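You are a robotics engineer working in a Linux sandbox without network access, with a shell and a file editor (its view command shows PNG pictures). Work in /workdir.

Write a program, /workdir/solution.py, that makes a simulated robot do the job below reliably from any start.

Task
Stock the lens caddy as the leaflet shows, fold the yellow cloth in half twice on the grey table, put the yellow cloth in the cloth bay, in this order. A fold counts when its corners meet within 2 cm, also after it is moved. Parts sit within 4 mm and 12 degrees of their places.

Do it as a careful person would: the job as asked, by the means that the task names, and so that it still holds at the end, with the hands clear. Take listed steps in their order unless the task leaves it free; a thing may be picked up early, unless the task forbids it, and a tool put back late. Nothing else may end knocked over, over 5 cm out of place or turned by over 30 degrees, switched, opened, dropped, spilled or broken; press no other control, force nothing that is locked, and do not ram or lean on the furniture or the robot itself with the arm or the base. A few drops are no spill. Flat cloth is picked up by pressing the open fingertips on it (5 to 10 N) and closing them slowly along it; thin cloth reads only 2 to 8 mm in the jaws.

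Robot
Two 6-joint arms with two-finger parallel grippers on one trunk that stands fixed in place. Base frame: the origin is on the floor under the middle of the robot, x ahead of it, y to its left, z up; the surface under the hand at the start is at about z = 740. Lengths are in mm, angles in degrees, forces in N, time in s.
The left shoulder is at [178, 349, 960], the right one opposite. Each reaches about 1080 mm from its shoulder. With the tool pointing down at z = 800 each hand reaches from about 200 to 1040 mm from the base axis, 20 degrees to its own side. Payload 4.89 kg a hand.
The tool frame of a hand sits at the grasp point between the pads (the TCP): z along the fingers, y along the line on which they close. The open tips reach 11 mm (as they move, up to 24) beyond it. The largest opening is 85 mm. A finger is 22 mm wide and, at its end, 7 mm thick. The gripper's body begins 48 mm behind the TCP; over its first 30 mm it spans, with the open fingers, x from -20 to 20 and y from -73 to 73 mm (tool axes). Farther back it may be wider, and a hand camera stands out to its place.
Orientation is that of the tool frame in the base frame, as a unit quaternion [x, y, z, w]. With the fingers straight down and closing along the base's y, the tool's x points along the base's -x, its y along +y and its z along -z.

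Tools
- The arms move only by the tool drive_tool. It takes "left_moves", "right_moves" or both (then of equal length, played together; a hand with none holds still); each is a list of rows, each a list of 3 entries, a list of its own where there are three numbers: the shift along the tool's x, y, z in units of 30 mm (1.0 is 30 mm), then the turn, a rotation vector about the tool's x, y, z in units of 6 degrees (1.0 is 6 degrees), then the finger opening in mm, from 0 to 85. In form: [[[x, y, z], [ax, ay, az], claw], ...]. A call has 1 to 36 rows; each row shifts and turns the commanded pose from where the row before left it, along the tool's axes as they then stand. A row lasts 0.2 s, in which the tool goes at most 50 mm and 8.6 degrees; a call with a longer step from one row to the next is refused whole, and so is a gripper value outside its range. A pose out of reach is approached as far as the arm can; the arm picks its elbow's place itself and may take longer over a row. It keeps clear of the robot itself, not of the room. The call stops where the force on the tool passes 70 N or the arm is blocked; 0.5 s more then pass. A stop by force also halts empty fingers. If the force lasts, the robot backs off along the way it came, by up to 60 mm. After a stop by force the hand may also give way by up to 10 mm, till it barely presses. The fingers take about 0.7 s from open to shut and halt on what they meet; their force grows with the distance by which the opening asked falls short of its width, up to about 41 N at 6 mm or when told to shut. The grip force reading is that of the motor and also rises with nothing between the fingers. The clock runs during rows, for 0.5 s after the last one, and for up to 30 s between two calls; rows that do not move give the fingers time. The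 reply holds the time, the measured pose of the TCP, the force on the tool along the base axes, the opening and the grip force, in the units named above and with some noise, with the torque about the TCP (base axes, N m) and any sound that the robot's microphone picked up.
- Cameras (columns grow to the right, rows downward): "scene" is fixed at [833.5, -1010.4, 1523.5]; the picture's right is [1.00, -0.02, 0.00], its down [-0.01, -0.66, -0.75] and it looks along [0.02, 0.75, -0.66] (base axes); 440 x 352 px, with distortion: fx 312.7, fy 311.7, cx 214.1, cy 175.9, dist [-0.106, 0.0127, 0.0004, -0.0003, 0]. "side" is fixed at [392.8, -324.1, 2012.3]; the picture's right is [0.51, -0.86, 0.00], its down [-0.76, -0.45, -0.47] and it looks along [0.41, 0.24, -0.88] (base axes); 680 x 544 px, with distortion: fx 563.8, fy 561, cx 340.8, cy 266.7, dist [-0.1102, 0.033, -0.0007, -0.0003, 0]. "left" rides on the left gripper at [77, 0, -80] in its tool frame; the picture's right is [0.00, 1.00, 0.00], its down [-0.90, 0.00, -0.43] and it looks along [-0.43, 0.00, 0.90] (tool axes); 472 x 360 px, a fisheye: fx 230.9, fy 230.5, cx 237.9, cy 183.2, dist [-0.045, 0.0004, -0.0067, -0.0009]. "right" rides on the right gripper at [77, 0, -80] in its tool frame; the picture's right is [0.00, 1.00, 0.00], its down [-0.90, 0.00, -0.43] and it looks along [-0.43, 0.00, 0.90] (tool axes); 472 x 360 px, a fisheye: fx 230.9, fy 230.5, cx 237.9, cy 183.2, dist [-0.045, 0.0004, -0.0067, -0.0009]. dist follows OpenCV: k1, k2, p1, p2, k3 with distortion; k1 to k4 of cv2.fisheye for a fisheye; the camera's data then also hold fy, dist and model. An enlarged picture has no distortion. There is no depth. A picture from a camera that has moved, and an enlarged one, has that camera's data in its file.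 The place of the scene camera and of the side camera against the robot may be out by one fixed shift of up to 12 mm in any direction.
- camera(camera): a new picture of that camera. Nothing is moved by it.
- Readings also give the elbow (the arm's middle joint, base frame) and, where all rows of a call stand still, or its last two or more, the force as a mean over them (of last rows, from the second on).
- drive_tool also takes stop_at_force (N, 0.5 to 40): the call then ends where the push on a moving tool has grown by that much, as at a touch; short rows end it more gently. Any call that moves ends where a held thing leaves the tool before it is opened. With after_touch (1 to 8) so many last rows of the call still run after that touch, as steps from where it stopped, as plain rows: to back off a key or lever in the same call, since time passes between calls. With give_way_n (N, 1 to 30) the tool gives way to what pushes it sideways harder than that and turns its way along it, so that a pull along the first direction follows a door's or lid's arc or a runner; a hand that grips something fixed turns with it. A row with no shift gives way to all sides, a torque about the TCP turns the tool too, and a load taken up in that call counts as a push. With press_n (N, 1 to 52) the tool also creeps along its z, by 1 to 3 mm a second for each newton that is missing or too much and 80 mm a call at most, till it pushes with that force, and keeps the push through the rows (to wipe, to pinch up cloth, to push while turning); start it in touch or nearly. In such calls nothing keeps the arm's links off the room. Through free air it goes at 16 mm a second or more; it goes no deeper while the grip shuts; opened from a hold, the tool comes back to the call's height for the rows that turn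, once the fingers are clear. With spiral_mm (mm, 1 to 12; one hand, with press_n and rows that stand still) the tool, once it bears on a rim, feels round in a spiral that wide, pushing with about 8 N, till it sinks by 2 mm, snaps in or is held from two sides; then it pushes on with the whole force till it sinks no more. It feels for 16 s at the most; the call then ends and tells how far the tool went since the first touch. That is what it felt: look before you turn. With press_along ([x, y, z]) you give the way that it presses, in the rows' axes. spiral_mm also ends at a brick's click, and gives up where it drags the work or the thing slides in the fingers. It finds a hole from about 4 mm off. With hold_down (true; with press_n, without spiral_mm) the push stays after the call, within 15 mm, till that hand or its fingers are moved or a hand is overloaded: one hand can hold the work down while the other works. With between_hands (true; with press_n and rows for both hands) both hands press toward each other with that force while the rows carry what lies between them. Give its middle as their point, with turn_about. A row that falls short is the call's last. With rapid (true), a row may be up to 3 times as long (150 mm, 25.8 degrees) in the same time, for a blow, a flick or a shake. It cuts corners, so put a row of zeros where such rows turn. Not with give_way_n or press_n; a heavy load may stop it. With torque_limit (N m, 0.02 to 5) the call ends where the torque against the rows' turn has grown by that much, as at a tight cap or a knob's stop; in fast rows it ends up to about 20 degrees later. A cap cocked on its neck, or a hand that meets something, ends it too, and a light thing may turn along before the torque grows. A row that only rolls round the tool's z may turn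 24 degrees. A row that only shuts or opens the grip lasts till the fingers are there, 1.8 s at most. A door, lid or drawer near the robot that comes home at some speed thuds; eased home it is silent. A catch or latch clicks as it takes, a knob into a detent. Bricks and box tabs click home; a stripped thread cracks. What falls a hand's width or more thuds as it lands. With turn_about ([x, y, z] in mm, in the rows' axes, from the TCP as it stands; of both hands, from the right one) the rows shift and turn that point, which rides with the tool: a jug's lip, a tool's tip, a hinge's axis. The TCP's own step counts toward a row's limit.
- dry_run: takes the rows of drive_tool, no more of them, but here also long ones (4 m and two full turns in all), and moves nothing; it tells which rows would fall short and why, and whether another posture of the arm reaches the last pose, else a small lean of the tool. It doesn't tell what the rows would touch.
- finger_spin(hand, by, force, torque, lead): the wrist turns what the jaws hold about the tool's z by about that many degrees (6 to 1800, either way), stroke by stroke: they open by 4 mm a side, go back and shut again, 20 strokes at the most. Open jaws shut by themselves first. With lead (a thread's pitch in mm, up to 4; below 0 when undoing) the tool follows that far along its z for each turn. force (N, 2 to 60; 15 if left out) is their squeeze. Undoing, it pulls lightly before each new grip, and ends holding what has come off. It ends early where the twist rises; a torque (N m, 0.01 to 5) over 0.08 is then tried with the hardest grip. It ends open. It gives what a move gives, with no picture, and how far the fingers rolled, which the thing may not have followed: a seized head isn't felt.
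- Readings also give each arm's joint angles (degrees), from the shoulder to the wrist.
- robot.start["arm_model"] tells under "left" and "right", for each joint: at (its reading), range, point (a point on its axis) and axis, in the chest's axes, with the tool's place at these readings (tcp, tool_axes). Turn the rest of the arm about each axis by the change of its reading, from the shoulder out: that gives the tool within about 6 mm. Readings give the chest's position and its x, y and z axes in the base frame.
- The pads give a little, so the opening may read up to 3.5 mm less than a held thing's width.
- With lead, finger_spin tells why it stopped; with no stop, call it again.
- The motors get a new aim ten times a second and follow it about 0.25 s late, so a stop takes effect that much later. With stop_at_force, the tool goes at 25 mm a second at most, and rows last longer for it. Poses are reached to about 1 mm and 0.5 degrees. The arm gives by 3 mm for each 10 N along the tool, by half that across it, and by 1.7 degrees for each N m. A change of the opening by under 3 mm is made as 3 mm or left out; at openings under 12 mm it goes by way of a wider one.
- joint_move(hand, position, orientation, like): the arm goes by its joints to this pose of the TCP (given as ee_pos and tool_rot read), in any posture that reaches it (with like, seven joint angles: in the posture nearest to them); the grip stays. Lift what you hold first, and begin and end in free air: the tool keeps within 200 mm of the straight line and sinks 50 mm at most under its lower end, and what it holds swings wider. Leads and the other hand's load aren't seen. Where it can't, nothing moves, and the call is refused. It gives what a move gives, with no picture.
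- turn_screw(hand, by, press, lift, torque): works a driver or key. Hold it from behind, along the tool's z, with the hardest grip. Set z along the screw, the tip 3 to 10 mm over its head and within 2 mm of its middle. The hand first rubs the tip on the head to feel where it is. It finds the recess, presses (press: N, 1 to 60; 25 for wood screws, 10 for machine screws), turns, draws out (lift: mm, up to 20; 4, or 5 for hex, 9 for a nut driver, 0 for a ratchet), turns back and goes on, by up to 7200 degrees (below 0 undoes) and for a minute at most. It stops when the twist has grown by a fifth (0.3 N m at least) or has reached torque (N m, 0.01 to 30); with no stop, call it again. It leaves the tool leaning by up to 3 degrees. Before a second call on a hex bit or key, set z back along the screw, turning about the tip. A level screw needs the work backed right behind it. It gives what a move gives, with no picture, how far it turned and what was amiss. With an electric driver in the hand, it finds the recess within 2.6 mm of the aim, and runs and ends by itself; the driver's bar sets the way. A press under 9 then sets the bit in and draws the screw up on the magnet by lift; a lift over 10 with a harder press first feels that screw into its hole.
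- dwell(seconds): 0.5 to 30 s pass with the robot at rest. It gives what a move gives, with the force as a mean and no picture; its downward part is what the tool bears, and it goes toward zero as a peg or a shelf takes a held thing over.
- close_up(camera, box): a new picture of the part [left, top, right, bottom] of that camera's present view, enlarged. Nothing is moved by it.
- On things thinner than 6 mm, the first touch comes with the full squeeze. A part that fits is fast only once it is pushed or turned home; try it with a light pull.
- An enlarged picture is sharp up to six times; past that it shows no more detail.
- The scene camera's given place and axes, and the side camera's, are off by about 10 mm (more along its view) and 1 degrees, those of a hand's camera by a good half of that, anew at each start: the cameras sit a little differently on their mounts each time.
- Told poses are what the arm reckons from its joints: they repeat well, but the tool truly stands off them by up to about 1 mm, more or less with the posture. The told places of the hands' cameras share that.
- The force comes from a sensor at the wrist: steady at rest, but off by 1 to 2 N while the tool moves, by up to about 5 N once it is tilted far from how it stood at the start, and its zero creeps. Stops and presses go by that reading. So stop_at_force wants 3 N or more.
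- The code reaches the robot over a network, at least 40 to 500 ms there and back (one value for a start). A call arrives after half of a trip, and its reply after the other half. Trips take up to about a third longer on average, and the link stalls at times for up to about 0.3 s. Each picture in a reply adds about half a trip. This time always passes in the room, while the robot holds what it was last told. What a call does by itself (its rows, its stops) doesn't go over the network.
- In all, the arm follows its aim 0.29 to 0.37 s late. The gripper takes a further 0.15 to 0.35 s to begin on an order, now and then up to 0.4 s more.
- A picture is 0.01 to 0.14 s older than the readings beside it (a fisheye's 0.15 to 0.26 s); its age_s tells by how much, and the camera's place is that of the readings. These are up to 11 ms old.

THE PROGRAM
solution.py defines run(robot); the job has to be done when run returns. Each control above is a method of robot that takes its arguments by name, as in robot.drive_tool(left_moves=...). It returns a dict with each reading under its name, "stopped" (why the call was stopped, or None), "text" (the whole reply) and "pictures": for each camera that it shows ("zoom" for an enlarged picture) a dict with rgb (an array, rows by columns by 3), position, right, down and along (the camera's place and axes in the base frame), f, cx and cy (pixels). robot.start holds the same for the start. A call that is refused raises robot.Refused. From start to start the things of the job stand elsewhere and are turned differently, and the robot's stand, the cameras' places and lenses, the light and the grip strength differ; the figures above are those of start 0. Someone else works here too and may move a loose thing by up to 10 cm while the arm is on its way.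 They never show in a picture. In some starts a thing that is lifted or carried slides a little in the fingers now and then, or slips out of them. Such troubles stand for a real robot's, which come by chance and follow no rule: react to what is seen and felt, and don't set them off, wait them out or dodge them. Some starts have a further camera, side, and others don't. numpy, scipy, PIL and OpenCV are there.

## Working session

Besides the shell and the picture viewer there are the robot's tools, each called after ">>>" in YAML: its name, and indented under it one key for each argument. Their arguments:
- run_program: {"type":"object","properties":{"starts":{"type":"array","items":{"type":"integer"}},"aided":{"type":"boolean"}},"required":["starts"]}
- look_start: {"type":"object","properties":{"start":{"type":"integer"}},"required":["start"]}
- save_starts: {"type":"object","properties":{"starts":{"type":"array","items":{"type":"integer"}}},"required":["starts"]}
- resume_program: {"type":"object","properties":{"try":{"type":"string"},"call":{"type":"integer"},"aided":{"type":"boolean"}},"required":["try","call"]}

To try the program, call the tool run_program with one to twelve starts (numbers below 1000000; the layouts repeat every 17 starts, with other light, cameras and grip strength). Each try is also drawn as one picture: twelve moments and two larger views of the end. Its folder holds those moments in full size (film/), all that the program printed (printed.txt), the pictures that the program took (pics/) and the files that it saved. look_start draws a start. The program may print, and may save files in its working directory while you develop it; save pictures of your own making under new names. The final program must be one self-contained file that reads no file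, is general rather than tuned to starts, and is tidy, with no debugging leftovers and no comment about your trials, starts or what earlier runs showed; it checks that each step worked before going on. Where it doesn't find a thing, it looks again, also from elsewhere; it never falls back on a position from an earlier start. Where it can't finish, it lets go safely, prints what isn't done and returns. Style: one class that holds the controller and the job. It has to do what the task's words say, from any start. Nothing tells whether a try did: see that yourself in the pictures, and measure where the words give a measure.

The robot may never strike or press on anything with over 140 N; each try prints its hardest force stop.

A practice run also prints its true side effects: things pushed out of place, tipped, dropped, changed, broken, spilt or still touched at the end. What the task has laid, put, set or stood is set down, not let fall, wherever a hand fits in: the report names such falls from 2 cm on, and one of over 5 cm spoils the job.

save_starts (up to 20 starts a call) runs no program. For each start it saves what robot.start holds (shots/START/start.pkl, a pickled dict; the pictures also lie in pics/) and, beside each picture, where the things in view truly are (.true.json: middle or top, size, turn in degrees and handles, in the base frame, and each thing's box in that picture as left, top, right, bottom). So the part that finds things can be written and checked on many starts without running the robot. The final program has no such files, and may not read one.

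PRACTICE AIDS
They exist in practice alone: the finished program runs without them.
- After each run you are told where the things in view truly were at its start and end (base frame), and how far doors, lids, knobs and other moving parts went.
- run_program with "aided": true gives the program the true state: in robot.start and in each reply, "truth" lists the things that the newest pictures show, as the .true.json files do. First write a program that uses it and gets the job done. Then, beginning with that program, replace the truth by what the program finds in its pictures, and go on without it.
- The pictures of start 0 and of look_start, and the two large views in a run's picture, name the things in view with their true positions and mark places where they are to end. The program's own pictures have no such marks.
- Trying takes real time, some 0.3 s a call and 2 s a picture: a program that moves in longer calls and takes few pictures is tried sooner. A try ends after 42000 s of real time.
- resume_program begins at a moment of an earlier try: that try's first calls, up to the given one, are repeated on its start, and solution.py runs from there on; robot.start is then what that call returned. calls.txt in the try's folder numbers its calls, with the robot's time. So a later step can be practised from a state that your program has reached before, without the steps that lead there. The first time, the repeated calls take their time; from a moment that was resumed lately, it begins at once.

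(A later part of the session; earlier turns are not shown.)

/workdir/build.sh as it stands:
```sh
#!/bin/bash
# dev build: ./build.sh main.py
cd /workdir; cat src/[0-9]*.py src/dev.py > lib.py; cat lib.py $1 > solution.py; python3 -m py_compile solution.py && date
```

```bash
cd /workdir && ls && wc -l src/* && cat b.sh && cat e15.py && cat cx.py
```

```text
__pycache__
at.sh
b.sh
base.py
build.sh
cal0.py
cal1.py
cal2.py
cx.py
dec.py
dec2.py
devlib.py
e0.py
e1.py
e10.py
e11.py
e12.py
e13.py
e14.py
e15.py
e2.py
e3.py
e4.py
e5.py
e6.py
e7.py
e8.py
e9.py
ed.py
ex.py
ex_stock.py
lg.sh
lib.py
mock.py
mont.py
mounts005.pkl
pics
runs
seq.py
shots
show.sh
solution.py
src
src_old_1600
src_old_1900
start0
t1.py
t10.py
t11.py
t12.py
t13.py
t2.py
t20.py
t21.py
t22.py
t23.py
t24.py
t25.py
t26.py
t27.py
t3.py
t30.py
t31.py
t32.py
t33.py
t34.py
t35.py
t4.py
t5.py
t6.py
t7.py
t8.py
t9.py
v.py
   119 src/00_head.py
    33 src/05_init.py
   179 src/10_motion.py
    44 src/15_room.py
   241 src/20_camera.py
    67 src/25_table.py
    93 src/30_caddy.py
    63 src/40_shapes.py
   189 src/45_spot.py
   305 src/50_stock.py
    55 src/55_arms.py
   168 src/60_cloth_see.py
   221 src/65_cloth_hands.py
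   162 src/70_spread.py
   109 src/75_fold.py
    57 src/80_job.py
   113 src/dev.py
  2218 total
#!/bin/bash
cd /workdir; cat cx.py ${1:-ex.py} > /tmp/m.py; ./build.sh /tmp/m.py
STARTS = []
def main(s):
    k = STARTS.index(s.S) if s.S in STARTS else 0
    Job.dev_scoop = (55.0, 44.0)[k % 2]; Job.dev_lever = (45.0, 62.0)[(k // 2) % 2]
    s.prepare(); s.stock_caddy(); s.note('STOCKED', len(s.stocked), s.now['time_s'])
    Job.dev_limit = s.now['time_s'] + 480
    s.fold_and_stow(); s.note('END')

def run(robot):
    import os, re, pickle, json, glob
    r = Counted(robot)
    m = re.search(r'start(\d+)', os.getcwd()); S = int(m.group(1)) if m else -1
    resumed = 'arm_model' not in robot.start or robot.start.get('time_s', 0) > 1
    if resumed:
        now = robot.start; r.t0 = now.get('time_s', 0)
        if S < 0:
            S = FORCE_START
        r.start = pickle.load(open('/workdir/shots/%d/start.pkl' % (S % 17), 'rb'))
        seen = {}
        for f in glob.glob('/workdir/shots/%d/pics/*.true.json' % (S % 17)):
            for t in json.load(open(f))['things']: seen[t['name']] = t
        r.seen = {**seen, **r.seen}
    s = Job(r); s.S = S; s.resumed = resumed
    if resumed:
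        s.now = now if 'left_ee_pos' in now else r.dwell(seconds=0.5)
        s.opening = {h: (0.0 if s.width(h) < 12 else float(min(85, round(s.width(h))))) for h in HANDS}
    s.note('cwd', os.getcwd(), resumed, list(robot.start)[:8])
    try: main(s)
    except Job.Unfinished as e: s.note('UNFINISHED', e)
    except Exception as e:
        import traceback; s.note('CRASH', traceback.format_exc())
FORCE_START = 2
```

```bash
cd /workdir && cat src/00_head.py src/05_init.py src/10_motion.py src/15_room.py
```

```text
"""Stock the lens caddy, fold the yellow cloth twice and lay it in the cloth bay.

Lengths are in mm and angles in degrees. A hand's pose is the array
[x, y, z, yaw, pitch, roll] in the base frame: at zero angles the fingers point
down, close along y and have the camera behind them; pitch leans the fingers
ahead and roll leans them to the left. A body is a pair (origin, rotation).
"""
from itertools import combinations, islice, product

import cv2
import numpy as np
from scipy import ndimage
from scipy.optimize import least_squares
from scipy.spatial.transform import Rotation

HANDS = ("left", "right")
WORKER = "left"
SIDE = {"left": 1.0, "right": -1.0}
OTHER = {"left": "right", "right": "left"}
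HOME = {hand: np.array([430.0, SIDE[hand] * 480, 1080.0, 0, 0, 0]) for hand in HANDS}
UP = np.array([0.0, 0.0, 1.0])
AROUND = np.vstack([np.eye(3), -np.eye(3)])
FINGERS_DOWN = Rotation.from_quat([0, 1, 0, 0])
TABLE_Z = 740.0
TRAVEL_Z = 930.0
# A carried part's foot passes this high over the table: above the tallest part in its hole.
CARRY = 114.0
# Above this height the window's frame stands out over the table's back edge.
WINDOW_Z, WINDOW_FRAME = 1170.0, 40.0

# The hand's camera: its place and a line of sight that passes the fingers (tool frame).
CAMERA_PLACE = np.array([77.0, 0.0, -80.0])
SIGHT = np.array([-0.17, 0.0, 0.985])
# Yaw, distance, lean and side step of the views that tell how a camera sits on its mount.
CALIBRATION_VIEWS = ((0, 310, 0, 130), (0, 310, 0, -130), (-60, 300, -20, 0), (-125, 220, 0, 0),
                     (0, 215, 0, 0), (0, 330, 25, 0), (70, 300, -15, 0), (125, 220, 0, 0))

# The arm: tool to wrist, the wrist's two offsets, and the span of the two long links.
WRIST_BACK, WRIST_ASIDE, WRIST_AHEAD, ARM_SPAN = 242.0, 134.0, 100.0, 817.0

# Balls (x, y, z in the tool frame, and radius) that fill a nearly shut hand and its camera.
HAND_BALLS = np.array([(0, y, z, radius) for z, aside, radius in ((8, 12, 16), (-20, 22, 22), (-55, 42, 26))
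                       for y in (-aside, aside)]
                      + [(0, 0, -100, 46), (0, 0, -145, 46), (50, 0, -92, 26), (80, 0, -87, 32)], float)
ARM_GAP = 25.0
LEANS = [lean for lean in product(range(-48, 49, 8), repeat=2) if np.hypot(*lean) < 52]
# Both hands work best near this place.
WORKPLACE = np.array([450.0, 0.0, TABLE_Z])

# The caddy, in its own frame: x across it, y towards the cloth bay, z up from the table.
CADDY_HALF = np.array([91.0, 158.0])
CADDY_TOP, CADDY_FLOOR, FOAM_TOP = 27.5, 4.0, 22.0
FOAM_MIDDLE = np.array([0.0, -86.0, FOAM_TOP])
BAY_MIDDLE = np.array([0.0, 69.0, CADDY_FLOOR])
BAY_HALF = np.array([87.0, 85.0])

# The parts in the leaflet's order. hole: x, y and radius in the caddy's frame.
# profile: (height, radius, colour from there on) up the outline of the round part.
# hold: height of the fingertips over the part's foot, and the width that they meet.
PARTS = {
    "spare lens": dict(
        hole=(-55.0, -54.0, 27.0), hold=(26.0, 52.0), mark=("dusky", 32.0),
        profile=[(0, 25, "black"), (2, 26, "black"), (40.5, 26, "black"), (42, 24.5, "brown"),
                 (42, 21, "black"), (38, 21, "any")]),
    "air blower": dict(
        hole=(10.0, -54.0, 21.0), hold=(29.5, 39.0), mark=("orange", 32.0),
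        profile=[(0, 17.5, "orange"), (6, 19.5, "orange"), (41.5, 19.5, "orange"), (55, 15.5, "orange"),
                 (63.5, 6.2, "black"), (98, 2, "black")]),
    "wipes tin": dict(
        hole=(64.0, -54.0, 16.0), hold=(34.0, 31.0), mark=("speck", 40.0),
        profile=[(0, 15, "steel"), (23.5, 15, "white"), (44, 15, "steel"), (44, 15.5, "steel"),
                 (54, 15.5, "steel"), (56, 14.8, "steel")]),
    "lens fluid bottle": dict(
        hole=(-64.0, -124.0, 17.0), hold=(30.0, 32.0), mark=("green", 34.0),
        profile=[(0, 16, "white"), (20.5, 16, "green"), (47, 16, "white"), (51.5, 16, "white"),
                 (58.5, 7.5, "green"), (72, 7.5, "green"), (80, 3.5, "green")]),
    "swab tube": dict(
        hole=(-15.0, -124.0, 13.0), hold=(50.0, 26.0), mark=("red", 72.0),
        profile=[(0, 12, "white"), (63.5, 12, "red"), (63.5, 13, "red"), (75, 13, "red"), (76, 12, "red")]),
    "lens brush": dict(
        hole=(27.0, -124.0, 10.0), hold=(28.0, 18.0), mark=("yellow", 22.0),
        profile=[(0, 9, "yellow"), (44, 9, "yellow"), (45, 7.5, "steel"), (57, 7.5, "brown"),
                 (68, 9.5, "brown"), (76, 7.5, "brown")]),
    "inspection torch": dict(
        hole=(68.0, -124.0, 12.0), hold=(44.0, 17.0), mark=("purple", 37.0),
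        profile=[(0, 11, "purple"), (17.5, 11, "purple"), (26, 8.5, "purple"), (71, 8.5, "purple"),
                 (74, 7, "purple")]),
}
# How far the jaws shut past a part's width to hold it, and open past it to let it go.
SQUEEZE, RELEASE = 5.5, 8.0

# The cloth's side, and the opening with which the fingertips are set on it.
CLOTH, PINCH = 250.0, 32.0
# How high the hands come in over it, and how far it is drawn along the table.
HOVER, DRAG = 80.0, 45.0
# How high the fingertips hold it where it is drawn along and set down.
LOW = 12.0
# The fingertips' way over the bay's wall: ahead of the bay's middle, and above the table.
OVER_WALL = ((-125, 32), (-105, 44), (-62, 44), (-20, 22), (25, CADDY_FLOOR + LOW))
# How often in all it may be laid out anew.
MOST_LAYS = 30

# The leaflet's easel: half its width, its depth, and how far back and up its top edge lies.
EASEL_HALF, EASEL_DEPTH, EASEL_TOP = 210.0, 195.0, np.array([150.0, 0.0, 265.0])

# Hue range, least saturation and least brightness (the table's is 1) of each colour.
COLOURS = {
    "red": (-15, 12, 0.4, 0.3), "orange": (13, 33, 0.55, 0.35), "yellow": (36, 68, 0.36, 0.2),
    "green": (120, 165, 0.29, 0.25), "blue": (200, 236, 0.4, 0.15), "violet": (242, 268, 0.22, 0.05),
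    "purple": (272, 320, 0.3, 0.15),
}


class Job:
    """The controller of both arms and the job that they do."""

    class Unfinished(Exception):
        """A step could not be done."""

    def __init__(self, robot):
        self.robot = robot
        self.now = robot.start
        chest = np.array(self.now["chest position"], float)
        self.shoulder = {hand: chest + self.now["arm_model"][hand]["point"][0] for hand in HANDS}
        self.opening = {hand: 85.0 for hand in HANDS}
        self.mount = {hand: np.zeros(6) for hand in HANDS}
        self.skews = {hand: [] for hand in HANDS}
        self.grey = {hand: np.full(3, 150.0) for hand in HANDS}
        self.lens = {}
        for hand in HANDS:
            pose, picture = self.pose(hand), self.now["pictures"][hand]
            back = self.attitude(pose).inv()
            self.lens[hand] = {**picture, **{key: back.apply(picture[key]) for key in ("right", "down", "along")},
                               "position": CAMERA_PLACE}
        self.table = None
        self.caddy = None
        self.parts = {}
        self.stocked = set()
        self.held = None
        self.in_hand = None
        self.heap = np.zeros((0, 3))
        self.leaflet = None
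        self.clutter = np.zeros((0, 4))
        self.free = None
        self.pinched = {}
        self.facing = 0.0
        self.released = []
        self.missed = []
        self.lays = 0
        self.stowed = False
        self.chance = np.random.default_rng(0)

    # ------------------------------------------------------------------ motion

    @staticmethod
    def attitude(pose):
        """The tool's rotation at a pose."""
        return Rotation.from_euler("ZYX", [pose[3], -pose[4], pose[5]], degrees=True) * FINGERS_DOWN

    @staticmethod
    def turn(angle):
        return Rotation.from_euler("z", angle, degrees=True)

    @staticmethod
    def heading(way):
        return np.degrees(np.arctan2(way[1], way[0]))

    @staticmethod
    def unit(way):
        return way / np.maximum(np.linalg.norm(way, axis=-1, keepdims=True), 1e-9)

    @staticmethod
    def wrap(angle, around=0.0):
        return (angle - around + 180.0) % 360.0 - 180.0 + around

    def bearing(self, hand, wrist):
        """The heading of the arm's plane when its wrist is at that point."""
        out = wrist[:2] - self.shoulder[hand][:2]
        aside = np.arcsin(min(1.0, WRIST_ASIDE / np.linalg.norm(out)))
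        return self.heading(out) + SIDE[hand] * np.degrees(aside)

    def pose(self, hand):
        """The measured pose of a hand."""
        return self.pose_of(hand, self.now[hand + "_ee_pos"], Rotation.from_quat(self.now[hand + "_tool_rot"]))

    def pose_of(self, hand, place, rotation):
        yaw, pitch, roll = (rotation * FINGERS_DOWN.inv()).as_euler("ZYX", degrees=True)
        return np.r_[place, self.wrap(yaw, self.bearing(hand, np.asarray(place, float))), -pitch, roll]

    def spare_reach(self, hand, pose):
        """How much farther the arm could stretch at this pose; below zero it can't take it."""
        along = self.attitude(pose).apply(UP)
        wrist = pose[:3] - WRIST_BACK * along
        bearing = self.bearing(hand, wrist)
        if abs(pose[3] - bearing) > 155:
            return -100.0
        aside = self.turn(bearing).apply([0.0, 1.0, 0.0])
        link = wrist - WRIST_AHEAD * self.unit(np.cross(along, aside)) - self.shoulder[hand]
        span = np.linalg.norm(link - (link @ aside) * aside)
        return min(ARM_SPAN - 10 - span, span - 220)

    def drive(self, rows, **options):
        """Plays rows for one or both hands; returns why they were stopped, or None."""
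        for first in range(0, len(next(iter(rows.values()))), 36):
            moves = {hand + "_moves": rows[hand][first:first + 36] for hand in rows}
            self.now = self.robot.drive_tool(**moves, **options)
            if self.now["stopped"]:
                self.note("stop", self.now["stopped"][:110])
                return self.now["stopped"]
        return None

    def still(self, hand, count):
        return [[[0, 0, 0], [0, 0, 0], float(self.opening[hand])]] * count

    def move(self, ways, step=45.0, rest=0, **options):
        """Takes the hands together through their lists of poses, by step mm a row at most."""
        at = {hand: self.pose(hand) for hand in ways}
        rows = {hand: [] for hand in ways}
        for goals in zip(*ways.values()):
            legs = [np.asarray(goal, float) - at[hand] for hand, goal in zip(ways, goals)]
            count = max(1, *(int(np.ceil(max(np.linalg.norm(leg[:3]) / step, np.abs(leg[3:]).sum() / 8)))
                             for leg in legs))
            for hand, leg in zip(ways, legs):
                for _ in range(count):
                    back = self.attitude(at[hand]).inv()
                    at[hand] = at[hand] + leg / count
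                    swing = (back * self.attitude(at[hand])).as_rotvec(degrees=True)
                    rows[hand].append([(back.apply(leg[:3] / count) / 30).tolist(),
                                       (swing / 6).tolist(), float(self.opening[hand])])
        return self.drive({hand: rows[hand] + self.still(hand, rest) for hand in ways}, **options)

    def go(self, hand, *poses, **options):
        return self.move({hand: poses}, **options)

    def settle(self, hand, pose):
        """Takes up what a move has left between the hand and its goal."""
        for _ in range(3):
            miss = np.abs(self.pose(hand) - pose)
            if miss[:3].max() < 0.3 and miss[3:].max() < 0.3:
                break
            self.go(hand, pose, step=10.0)

    def way_to(self, hand, pose, height):
        """Poses that lead up, across above everything on the table and round the other arm to the pose; or None."""
        here, other = self.pose(hand), self.limbs(OTHER[hand], self.pose(OTHER[hand]))

        def gaps(at):
            balls = self.limbs(hand, at)
            return np.array([self.apart(balls, other), self.apart(balls, self.clutter)])

        least = np.min([[ARM_GAP, 0], np.maximum([5, -20], gaps(pose) - 3), gaps(here) - 3], 0)
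        ends = np.array([here, pose], float)
        ends[:, 2] = np.maximum(ends[:, 2], height)
        cramped = None
        for attempt in range(200):
            back = 20 * (attempt % 10)
            across = list(ends - [back, 0, 0, 0, 0, 0])
            if attempt >= 10:
                detour = np.r_[self.chance.random(3) * [-100, SIDE[hand] * 300, 150], 0, 0, 0]
                across.insert(1, across[0] + self.chance.random() * (ends[1] - ends[0]) + detour)
            way = [self.raised(here, min(70, ends[0, 2] - here[2])), *across, pose]
            reached = all(self.fits(hand, at, -8) for at in self.passed(across))
            if reached or back == 180 and cramped is None:
                if all((gaps(at) > least).all() for at in self.passed([here, *way])):
                    if reached:
                        return way[0 if back else 1:]
                    cramped = way
        return cramped

    @staticmethod
    def passed(way):
        """Poses all along a way."""
        return np.vstack([np.linspace(first, second, 2 + int(np.abs(second - first) @ [1, 1, 1, 3, 4, 4] / 45))
                          for first, second in zip(way, way[1:])])

    def travel(self, hand, pose, height=TRAVEL_Z, **options):
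        """Takes a hand to a pose over everything on the table, parking the other if that is in the way."""
        for _ in range(4):
            way = self.way_to(hand, pose, height)
            if way is not None:
                stopped = self.go(hand, *way, **options)
                if stopped:
                    self.go(hand, self.raised(self.pose(hand), 60))
                return stopped
            aside = self.way_to(OTHER[hand], HOME[OTHER[hand]], TRAVEL_Z)
            self.note("OTHER IN THE WAY", hand, self.pose(hand), pose, self.pose(OTHER[hand]), aside is not None)
            if aside is None:
                self.part_arms()
            else:
                self.go(OTHER[hand], *aside)
        raise self.Unfinished("the arms are in each other's way")

    def part_arms(self):
        """Draws the arms away from each other in small steps, each towards its own side."""
        for _ in range(6):
            steps = []
            for _ in range(60):
                poses = {hand: self.pose(hand) + np.r_[self.chance.uniform(-35, 35), SIDE[hand] * self.chance.uniform(0, 50),
                                                       self.chance.uniform(0, 20), 0, 0, 0] for hand in HANDS}
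                balls = [self.limbs(*hand) for hand in poses.items()]
                if all(self.fits(*hand, -8) for hand in poses.items()) and self.apart(np.vstack(balls), self.clutter) > 0:
                    steps.append((self.apart(*balls), poses))
            if steps:
                self.move({hand: [pose] for hand, pose in max(steps, key=lambda step: step[0])[1].items()}, step=25.0)

    def stands_at(self, hand, pose):
        return np.abs(self.pose(hand) - pose).max() < 5

    def assemble(self, poses):
        """Takes each hand to its pose, or parks it if it has none; tells whether they are there."""
        for hand in 2 * sorted(HANDS[::-1], key=lambda hand: hand in poses):
            if not self.stands_at(hand, poses.get(hand, HOME[hand])):
                self.travel(hand, poses.get(hand, HOME[hand]))
        return all(self.stands_at(hand, pose) for hand, pose in poses.items())

    @staticmethod
    def raised(pose, by):
        return pose + np.array([0, 0, by, 0, 0, 0.0])

    def jaws(self, openings, rows=2):
        self.opening.update(openings)
        self.drive({hand: self.still(hand, rows) for hand in openings})

    def width(self, hand):
        return self.now[hand + "_gripper_width"]

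    def park(self, hand):
        """Draws a hand back to its own side, out of the other's way and view."""
        if not self.stands_at(hand, HOME[hand]):
            self.travel(hand, HOME[hand])

    # ------------------------------------------------------ room round the hand

    @staticmethod
    def tip_length(opening):
        """How far the fingertips reach beyond the tool point at this opening."""
        return np.interp(opening, [0, 20, 35, 50, 65, 85], [24.3, 23.8, 22.7, 20.7, 17.5, 11.0])

    def hand_boxes(self, opening):
        """Fingers (eight boxes), palm, body and camera as low and high corners in the tool frame."""
        tip, pad = self.tip_length(opening), opening / 2
        finger = [((-11, pad, tip - 18), (11, pad + 8, tip)),
                  ((-13, pad, tip - 36), (13, pad + 15, tip - 18)),
                  ((-18, pad, tip - 50), (18, pad + 24, tip - 36)),
                  ((-20, max(pad - 10, 0), -78), (20, max(pad + 31, 62), tip - 50))]
        mirrored = [((a[0], -b[1], a[2]), (b[0], -a[1], b[2])) for a, b in finger]
        body = [((-20, -40, -78), (20, 40, -48)), ((-42, -50, -200), (42, 50, -78)),
                ((42, -25, -112), (102, 25, -62))]
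        return np.array(finger + mirrored + body, float)

    def corners(self, pose, opening):
        """The corners of the hand's boxes in the base frame."""
        boxes = self.hand_boxes(opening)
        picks = np.indices((2, 2, 2)).reshape(3, -1).T
        return pose[:3] + self.attitude(pose).apply(boxes[:, picks, [0, 1, 2]].reshape(-1, 3))

    def fits(self, hand, pose, margin=0.0, opening=None):
        """Whether the arm can take the pose and stay this far off the wall behind the table."""
        if self.spare_reach(hand, pose) < min(margin, 0):
            return False
        if self.table is None:
            return True
        wrist = pose[:3] - WRIST_BACK * self.attitude(pose).apply(UP)
        points = np.vstack([self.corners(pose, opening or self.opening[hand]), wrist + [70, 0, 60]])
        frame = np.where(points[:, 2] > WINDOW_Z, WINDOW_FRAME, 0.0)
        return (points[:, 0] + frame).max() < self.table[1][0] - margin

    def gap(self, pose, opening, points):
        """The least distance from the hand to any of these points."""
        local = self.attitude(pose).inv().apply(points - pose[:3])
        local = local[np.linalg.norm(local, axis=1) < 230][:, None]
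        boxes = self.hand_boxes(opening)
        outside = np.maximum(np.maximum(boxes[:, 0] - local, local - boxes[:, 1]), 0)
        return np.linalg.norm(outside, axis=-1).min(initial=100.0)
```

```bash
cd /workdir && cat src/75_fold.py src/80_job.py src/dev.py
```

```text
    # ------------------------------------------------- folding it and stowing it

    def halve(self, cloth, places, opening, half, width):
        """Folds the cloth by lifting it at two places on the line of the fold and laying both halves out together.

        Returns the place near which it then lies, and the side (1 is left) on which the first of
        the places ends; that is 0 unless the fold was laid as planned.
        """
        middle, depth = np.mean(places, 0), half - opening / 2
        plans = [self.easiest({hand: self.ridge_options(hand, place, middle - place, opening)
                               for hand, place in zip(HANDS, places[::side])}, (0, HOVER, depth + 25)) + (side,)
                 for side in (1, -1) if side * self.unit(places[0] - places[1])[1] > -0.3]
        _, poses, side = min(plans, key=lambda plan: plan[0])
        self.note("halve", [plan[0] for plan in plans], side, *(poses or {}).values())
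        folded = False
        if poses is not None:
            heading = self.heading(side * (places[0] - places[1])) - 90
            # The half ahead comes to lie below and has the longer way round the fingertips.
            back = np.r_[self.turn(heading).apply([-opening / 16, 0, 0]), 0, 0, 0]
            if self.pinch(cloth, {hand: pose + back for hand, pose in poses.items()}, self.wrap(heading), opening):
                middle, span = self.hold()
                self.cl("taken")
                folded = (self.bring((np.r_[middle[:2], TABLE_Z + depth + 40], self.facing, span + 3), step=16.0) and self.dev_hang()
                          and self.lay_over_edge(depth + 10, width / 2 + 5))
                self.cl("placed")
        if not self.pinched:
            return cloth["middle"], 0
        return self.unpinch(False) - [depth / 2, 0, 0], side * folded

    def fold_across(self, cloth):
        """Folds the flat cloth in half by the middles of two opposite edges."""
        corners = self.quadrangle(cloth)
        middles = (corners + np.roll(corners, 1, 0)) / 2
        ends = max(middles[::2], middles[1::2], key=lambda ends: abs(ends[0, 1] - ends[1, 1]))
        line = self.unit(ends[0] - ends[1])
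        return self.halve(cloth, [ends[0] - 22 * line, ends[1] + 22 * line], 40.0, CLOTH / 2, CLOTH)

    def fold_again(self, cloth):
        """Folds the strip in half, along the line midway between the corners of its open side, which is the near one."""
        corners = self.quadrangle(cloth)
        near, far = sorted([corners[:2], corners[2:]], key=lambda side: side[:, 0].mean())
        line = self.unit(near[0] - near[1])[::-1] * [1, -1]
        inside = near.mean(0) + np.arange(-30, CLOTH)[:, None] * line * np.sign(line[0])
        inside = inside[self.mapped(cloth, "depth", inside) > 0]
        return self.halve(cloth, [inside[22], inside[-18]], 60.0, np.linalg.norm(near[0] - near[1]) / 2, len(inside))

    def misfit(self, cloth, sides):
        """By how many mm the folded cloth's outline misses a rectangle with these sides."""
        _, short, long = self.rectangle(cloth)
        seen = 2 * np.linalg.norm([short, long], axis=1)
        gaps = (seen.prod() - cloth["area"] * CLOTH ** 2) / seen.sum()
        self.note("misfit", seen, gaps, cloth["area"])
        return max(np.abs(seen - sides).max(), 2 * gaps)

    def way_into_bay(self, start, heading):
        """The stations along which the folded cloth, trailing the hand, is drawn over a wall and into the bay."""
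        middle = self.in_caddy(BAY_MIDDLE * [1, 1, 0])
        footprint = self.footprint((15, CLOTH / 4), (-95, CLOTH / 4))
        t = np.linspace(0, 1, 25)[1:, None]
        weights = np.hstack([(1 - t) ** 3, 3 * t * (1 - t) ** 2, 3 * t ** 2 * (1 - t), t ** 3])
        plans = []
        for way, lead, run in product(self.caddy[1].apply(AROUND[[0, 3, 4]]), range(30, 280, 40), range(30, 280, 40)):
            curve = weights @ [start, start + self.turn(heading).apply([lead, 0, 0]), middle - (140 + run) * way, middle - 140 * way]
            places = np.vstack([curve + LOW * UP, [middle + ahead * way + up * UP for ahead, up in OVER_WALL]])
            tail, headings = start - self.turn(heading).apply([60, 0, 0]), [heading]
            for place in places * [1, 1, 0] + TABLE_Z * UP:
                tail = place - 60 * self.unit(place - tail)
                headings.append(self.wrap(self.heading(place - tail), headings[-1]))
            room = min(self.leeway(place + self.turn(at).apply(footprint)).min() for place, at in zip(curve[2::3], headings[3::3]))
            strides = np.linalg.norm(np.diff(curve, axis=0), axis=1)
            bend = np.abs(np.diff(headings[1:len(curve) + 1]) / strides).max()
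            askew = abs(self.wrap(headings[len(curve)] - self.heading(way)))
            plans.append((3 * max(0, 8 - room) + askew + 25 * bend + strides.sum() / 25,
                          [(place, at, 0) for place, at in zip(places, headings[1:])]))
        cost, stations = min(plans, key=lambda plan: plan[0])
        self.note("way into bay", cost, *[np.r_[station[0], station[1]] for station in stations[2::7]])
        return stations[2:len(t):3] + stations[len(t):]

    def stow(self, cloth):
        """Takes the folded cloth by its last fold, the far side, and draws it into the bay; tells whether it got there."""
        opening = self.dev_scoop
        middle, short, long = self.rectangle(cloth)
        way = self.unit(max(short, -short, long, -long, key=lambda side: self.unit(side)[0]))
        line = middle + np.arange(CLOTH)[:, None] * way
        place = line[self.mapped(cloth, "depth", line) > 0][-1] - (opening / 2 - 10) * way
        stations = self.way_into_bay(np.r_[place - opening / 2 * way, TABLE_Z], self.heading(way))
        turn = stations[-1][1] - self.heading(way)
        yaw = min(self.heading(way) + np.array([-90, 90]), key=lambda yaw: abs(yaw + turn / 2 - self.bearing(WORKER, place)))
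        poses = self.easiest({WORKER: self.pinch_options(place, yaw, opening)}, (0, HOVER))[1]
        stowed = poses is not None and self.pinch(cloth, poses, self.heading(way), opening, middle)
        if stowed:
            self.cl("taken")
            stowed = self.bring(*stations[:-len(OVER_WALL)], step=12.0) and self.dev_hang() and self.bring(*stations[-len(OVER_WALL):], step=10.0, rest=2)
            self.cl("placed")
        if self.pinched:
            self.unpinch(False)
        return stowed

    def snug(self, cloth, side, by):
        """Slides the stowed cloth's corners, which lie behind and on one side, against the walls, which evens them up."""
        axes = self.caddy[1].apply(AROUND[[0, 1, 3, 4]])[:, :2]
        picks = [np.argmax(axes @ way[:2]) for way in self.turn(self.facing).apply([[-1, 0, 0], [0, side, 0]])]
        middle = self.in_caddy(BAY_MIDDLE)[:2]
        outline = (cloth["outline"] - middle) @ axes[picks].T
        reach = outline[outline.sum(1) > outline.sum(1).max() - 45].max(0)
        gaps = np.tile(BAY_HALF, 2)[picks] - reach
        self.note("snug", gaps, by)
        self.stroke({WORKER: (middle + (reach - self.dev_lever) @ axes[picks], (gaps + by) @ axes[picks])})

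    # ----------------------------------------------------------------- the job

    def prepare(self):
        """Finds the table and the things on it, and how both hands' cameras sit."""
        self.find_table()
        self.find_things()
        for _ in range(2):
            self.park(WORKER)
            if self.calibrate(OTHER[WORKER]):
                break
            self.park(OTHER[WORKER])
            self.find_things()
        self.park(OTHER[WORKER])

    def stock_caddy(self):
        """Puts every part that isn't in its hole there, in the leaflet's order."""
        for name in PARTS:
            self.stock(name)

    def survey_room(self):
        """Brings the map of the table up to date; returns the place near which the cloth lies, or None."""
        pictures = self.overview("right")
        self.leaflet = self.spot_leaflet(pictures)
        self.map_room()
        points = self.spot_cloth(pictures)
        return np.median(points, 0) if len(points) else None

    def fold_and_stow(self):
        """Folds the cloth twice and puts it into the bay, beginning anew wherever a step has turned out badly."""
        near = self.survey_room()
        while True:
            near, side = self.fold_across(self.spread(near))
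            cloth = self.find_cloth(near)
            self.pairs("fold1")
            if not side or self.misfit(cloth, [CLOTH / 2, CLOTH]) > 26:
                continue
            near, side = self.fold_again(cloth)
            self.park(OTHER[WORKER])
            if not self.check_caddy():
                self.find_things()
            self.map_room()
            cloth = self.find_cloth(near)
            self.pairs("fold2")
            if not side or self.misfit(cloth, [CLOTH / 2, CLOTH / 2]) > 30:
                continue
            self.stowed = self.stow(cloth)
            near = self.in_caddy(BAY_MIDDLE)
            for by in (5, 8):
                cloth = self.find_cloth(near)
                self.pairs("stowed")
                if not self.stowed:
                    return
                self.snug(cloth, side, by)
            self.find_cloth(near)
            self.pairs("snug")
            return

    # DEV ONLY
    logf = None
    count = 0
    def note(self, *a, picture=None, shape=None, body=None, image=None, marks=None):
        import time
        if Job.logf is None:
            Job.logf = open("log.txt", "w"); Job.t0 = time.time()
        def f(x):
            if isinstance(x, (float, np.floating)): return "%.2f" % x
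            if isinstance(x, np.ndarray): return str(np.round(x.astype(float), 1).tolist()).replace(" ", "")
            return str(x)
        tag = ""
        if picture is not None or image is not None:
            Job.count += 1; tag = "n%03d" % Job.count
            im = image if image is not None else picture["rgb"].copy()
            im = np.ascontiguousarray(im)
            if shape is not None and body is not None:
                pts, _, _ = shape(picture, body)
                for u in self.project(picture, body[0] + body[1].apply(pts)):
                    if np.abs(u).max() < 5000: cv2.circle(im, (int(u[0] * 16), int(u[1] * 16)), 10, (255, 0, 255), -1, cv2.LINE_AA, 4)
            if marks is not None:
                for u in self.project(picture, np.asarray(marks, float).reshape(-1, 3)):
                    if np.abs(u).max() < 5000: cv2.circle(im, (int(u[0]), int(u[1])), 3, (255, 0, 0), 1)
            cv2.imwrite(tag + "_" + str(a[0]).replace(" ", "_")[:20] + ".jpg", im[..., ::-1], [1, 92])
        print("%5.0f %6.1f c%d" % (time.time() - Job.t0, self.now["time_s"], getattr(self.robot, "calls", 0)), tag, *map(f, a), file=Job.logf, flush=True)
    def keep(self, name, data):
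        import pickle
        def slim(x):
            if isinstance(x, dict): return {k: slim(v) for k, v in x.items() if k not in ("tone", "hsv", "open") and not isinstance(k, tuple)}
            if isinstance(x, (list, tuple)): return [slim(v) for v in x]
            return x
        Job.count += 1
        pickle.dump(slim(data), open("k%03d_%s.pkl" % (Job.count, name), "wb"))
    def truth(self, name):
        return getattr(self.robot, "seen", {}).get(name)


class Counted:
    def __init__(s, r):
        s.r, s.calls, s.start, s.Refused, s.seen = r, 0, r.start, r.Refused, {}
        s.take(r.start)
    def take(s, out):
        for t in out.get("truth") or []: s.seen[t["name"]] = t
    def __getattr__(s, k):
        def call(**kw):
            s.calls += 1; out = getattr(s.r, k)(**kw); s.take(out); return out
        return call



def _cl(s, tag=''):
    c = s.truth('yellow cloth')
    if not c: return None
    q = np.array(c['own_corners'])
    s.note('CL', tag, q.astype(int).tolist(), c['top_z'], c['lies_open'], 'sides', np.linalg.norm(q - np.roll(q, 1, 0), axis=1).round(), 'diag', np.linalg.norm(q[:2] - q[2:], axis=1).round())
    return q
def _shot(s, tag, centre, size=420, cams=('scene', 'side')):
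    for cam in cams:
        c = s.robot.start['pictures'].get(cam)
        if c is None: continue
        c = s.mounted(c, np.zeros(6)); u = s.project(c, np.array(centre, float)); k = size / 2 * c['f'] / np.linalg.norm(centre - c['eye'])
        H, W = c['rgb'].shape[:2]
        try: r = s.robot.close_up(camera=cam, box=[int(max(0, u[0] - k)), int(max(0, u[1] - k)), int(min(W, u[0] + k)), int(min(H, u[1] + k))])
        except s.robot.Refused: continue
        s.note(tag + '_' + cam, image=r['pictures']['zoom']['rgb'])
def _hang(s): s.cl('hang'); s.note('widths', s.width('left'), s.width('right')); return True
Job.cl, Job.shot, Job.dev_hang, Job.dev_laid = _cl, _shot, _hang, lambda s: s.cl('laid')
def _setup(s):
    tb = s.truth('grey table'); tc = np.array(tb.get('top', tb.get('centre')))[:2]
    s.table = np.array([tc - [242, 585], tc + [242, 585]]); cd = s.truth('lens caddy')
    s.caddy = np.r_[cd['centre'][:2], TABLE_Z], s.turn(cd['yaw'])
    s.parts = {n: (np.r_[s.truth(n)['centre'][:2], TABLE_Z], Rotation.identity()) for n in PARTS if s.truth(n)}
    s.leaflet = np.r_[tc + [47, -370], TABLE_Z]; s.map_room()
Job.dev_setup = _setup
def _tq(s): return np.array(s.truth('yellow cloth')['own_corners'], float)
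def _shake(s, way, amp, n, rows=1):
    out = {}
    for h in s.pinched:
        d = s.attitude(s.pose(h)).inv().apply(np.array(way, float) * amp) / 30
        row = lambda k: [(k * d / rows).tolist(), [0, 0, 0], 0.0]
        out[h] = [row(.5)] * rows + ([row(-1)] * rows + [row(1)] * rows) * n + [row(-.5)] * rows + [row(0)] * 6
    s.drive(out, rapid=True)
def _flip(s):
    s.facing += 180; s.pinched = {h: (-side, tw - 180, p) for h, (side, tw, p) in s.pinched.items()}
def _view(s, tag):
    c = s.see_cloth(np.array(s.truth('yellow cloth')['centre'])); return c, s.cl('STATE ' + tag)
Job.tq, Job.dev_shake, Job.dev_flip, Job.view = _tq, _shake, _flip, _view
KEEP = 'pinched facing opening mount skews grey table caddy parts stocked free clutter heap'.split()
def _save(s, **more):
    s.now = s.robot.dwell(seconds=0.5)
    import pickle
    pickle.dump({**{k: getattr(s, k) for k in KEEP}, **more}, open('state_%.1f.pkl' % s.now['time_s'], 'wb')); s.note('SAVED')
def _load(s):
    import pickle, glob
    fs = sorted(f for dt in (0, -.1, -.2, -.3, -.4, -.5, -.6, -.7, -.8, -.9, -1.0) for f in glob.glob('/workdir/runs/*_start%d/state_%.1f.pkl' % (s.S, s.robot.t0 + dt)))
    if not fs: return False
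    for k, v in pickle.load(open(fs[-1], 'rb')).items(): setattr(s, k, v)
    s.note('LOADED', fs[-1]); return True
Job.save, Job.load = _save, _load
def _free(s, corners):
    q = s.cl('look'); s.note('free corners', *corners, 'err', *[(q[np.linalg.norm(q[:, :2] - c, axis=1).argmin()] - np.r_[c, 740]) for c in corners])
Job.dev_free = _free
Job.dev_tag = ''
def _trust(s, corner):
    return int(np.linalg.norm(s.tq()[:, :2] - corner['place'], axis=1).min()) if s.truth('yellow cloth') else -1
Job.dev_trust = _trust
def _pairs(s, tag):
    if not s.truth('yellow cloth'): return
    q = s.tq(); d = np.linalg.norm(q[:, None] - q, axis=-1)
    s.note('PAIRS', tag, 'ab %d cd %d | ad %d bc %d | ac %d bd %d' % (d[0, 1], d[2, 3], d[0, 3], d[1, 2], d[0, 2], d[1, 3]))
Job.pairs = _pairs
Job.dev_scoop, Job.dev_lever, Job.dev_limit = 55.0, 50.0, 1e9
Job.dev_late = lambda s: s.now['time_s'] > s.dev_limit
```

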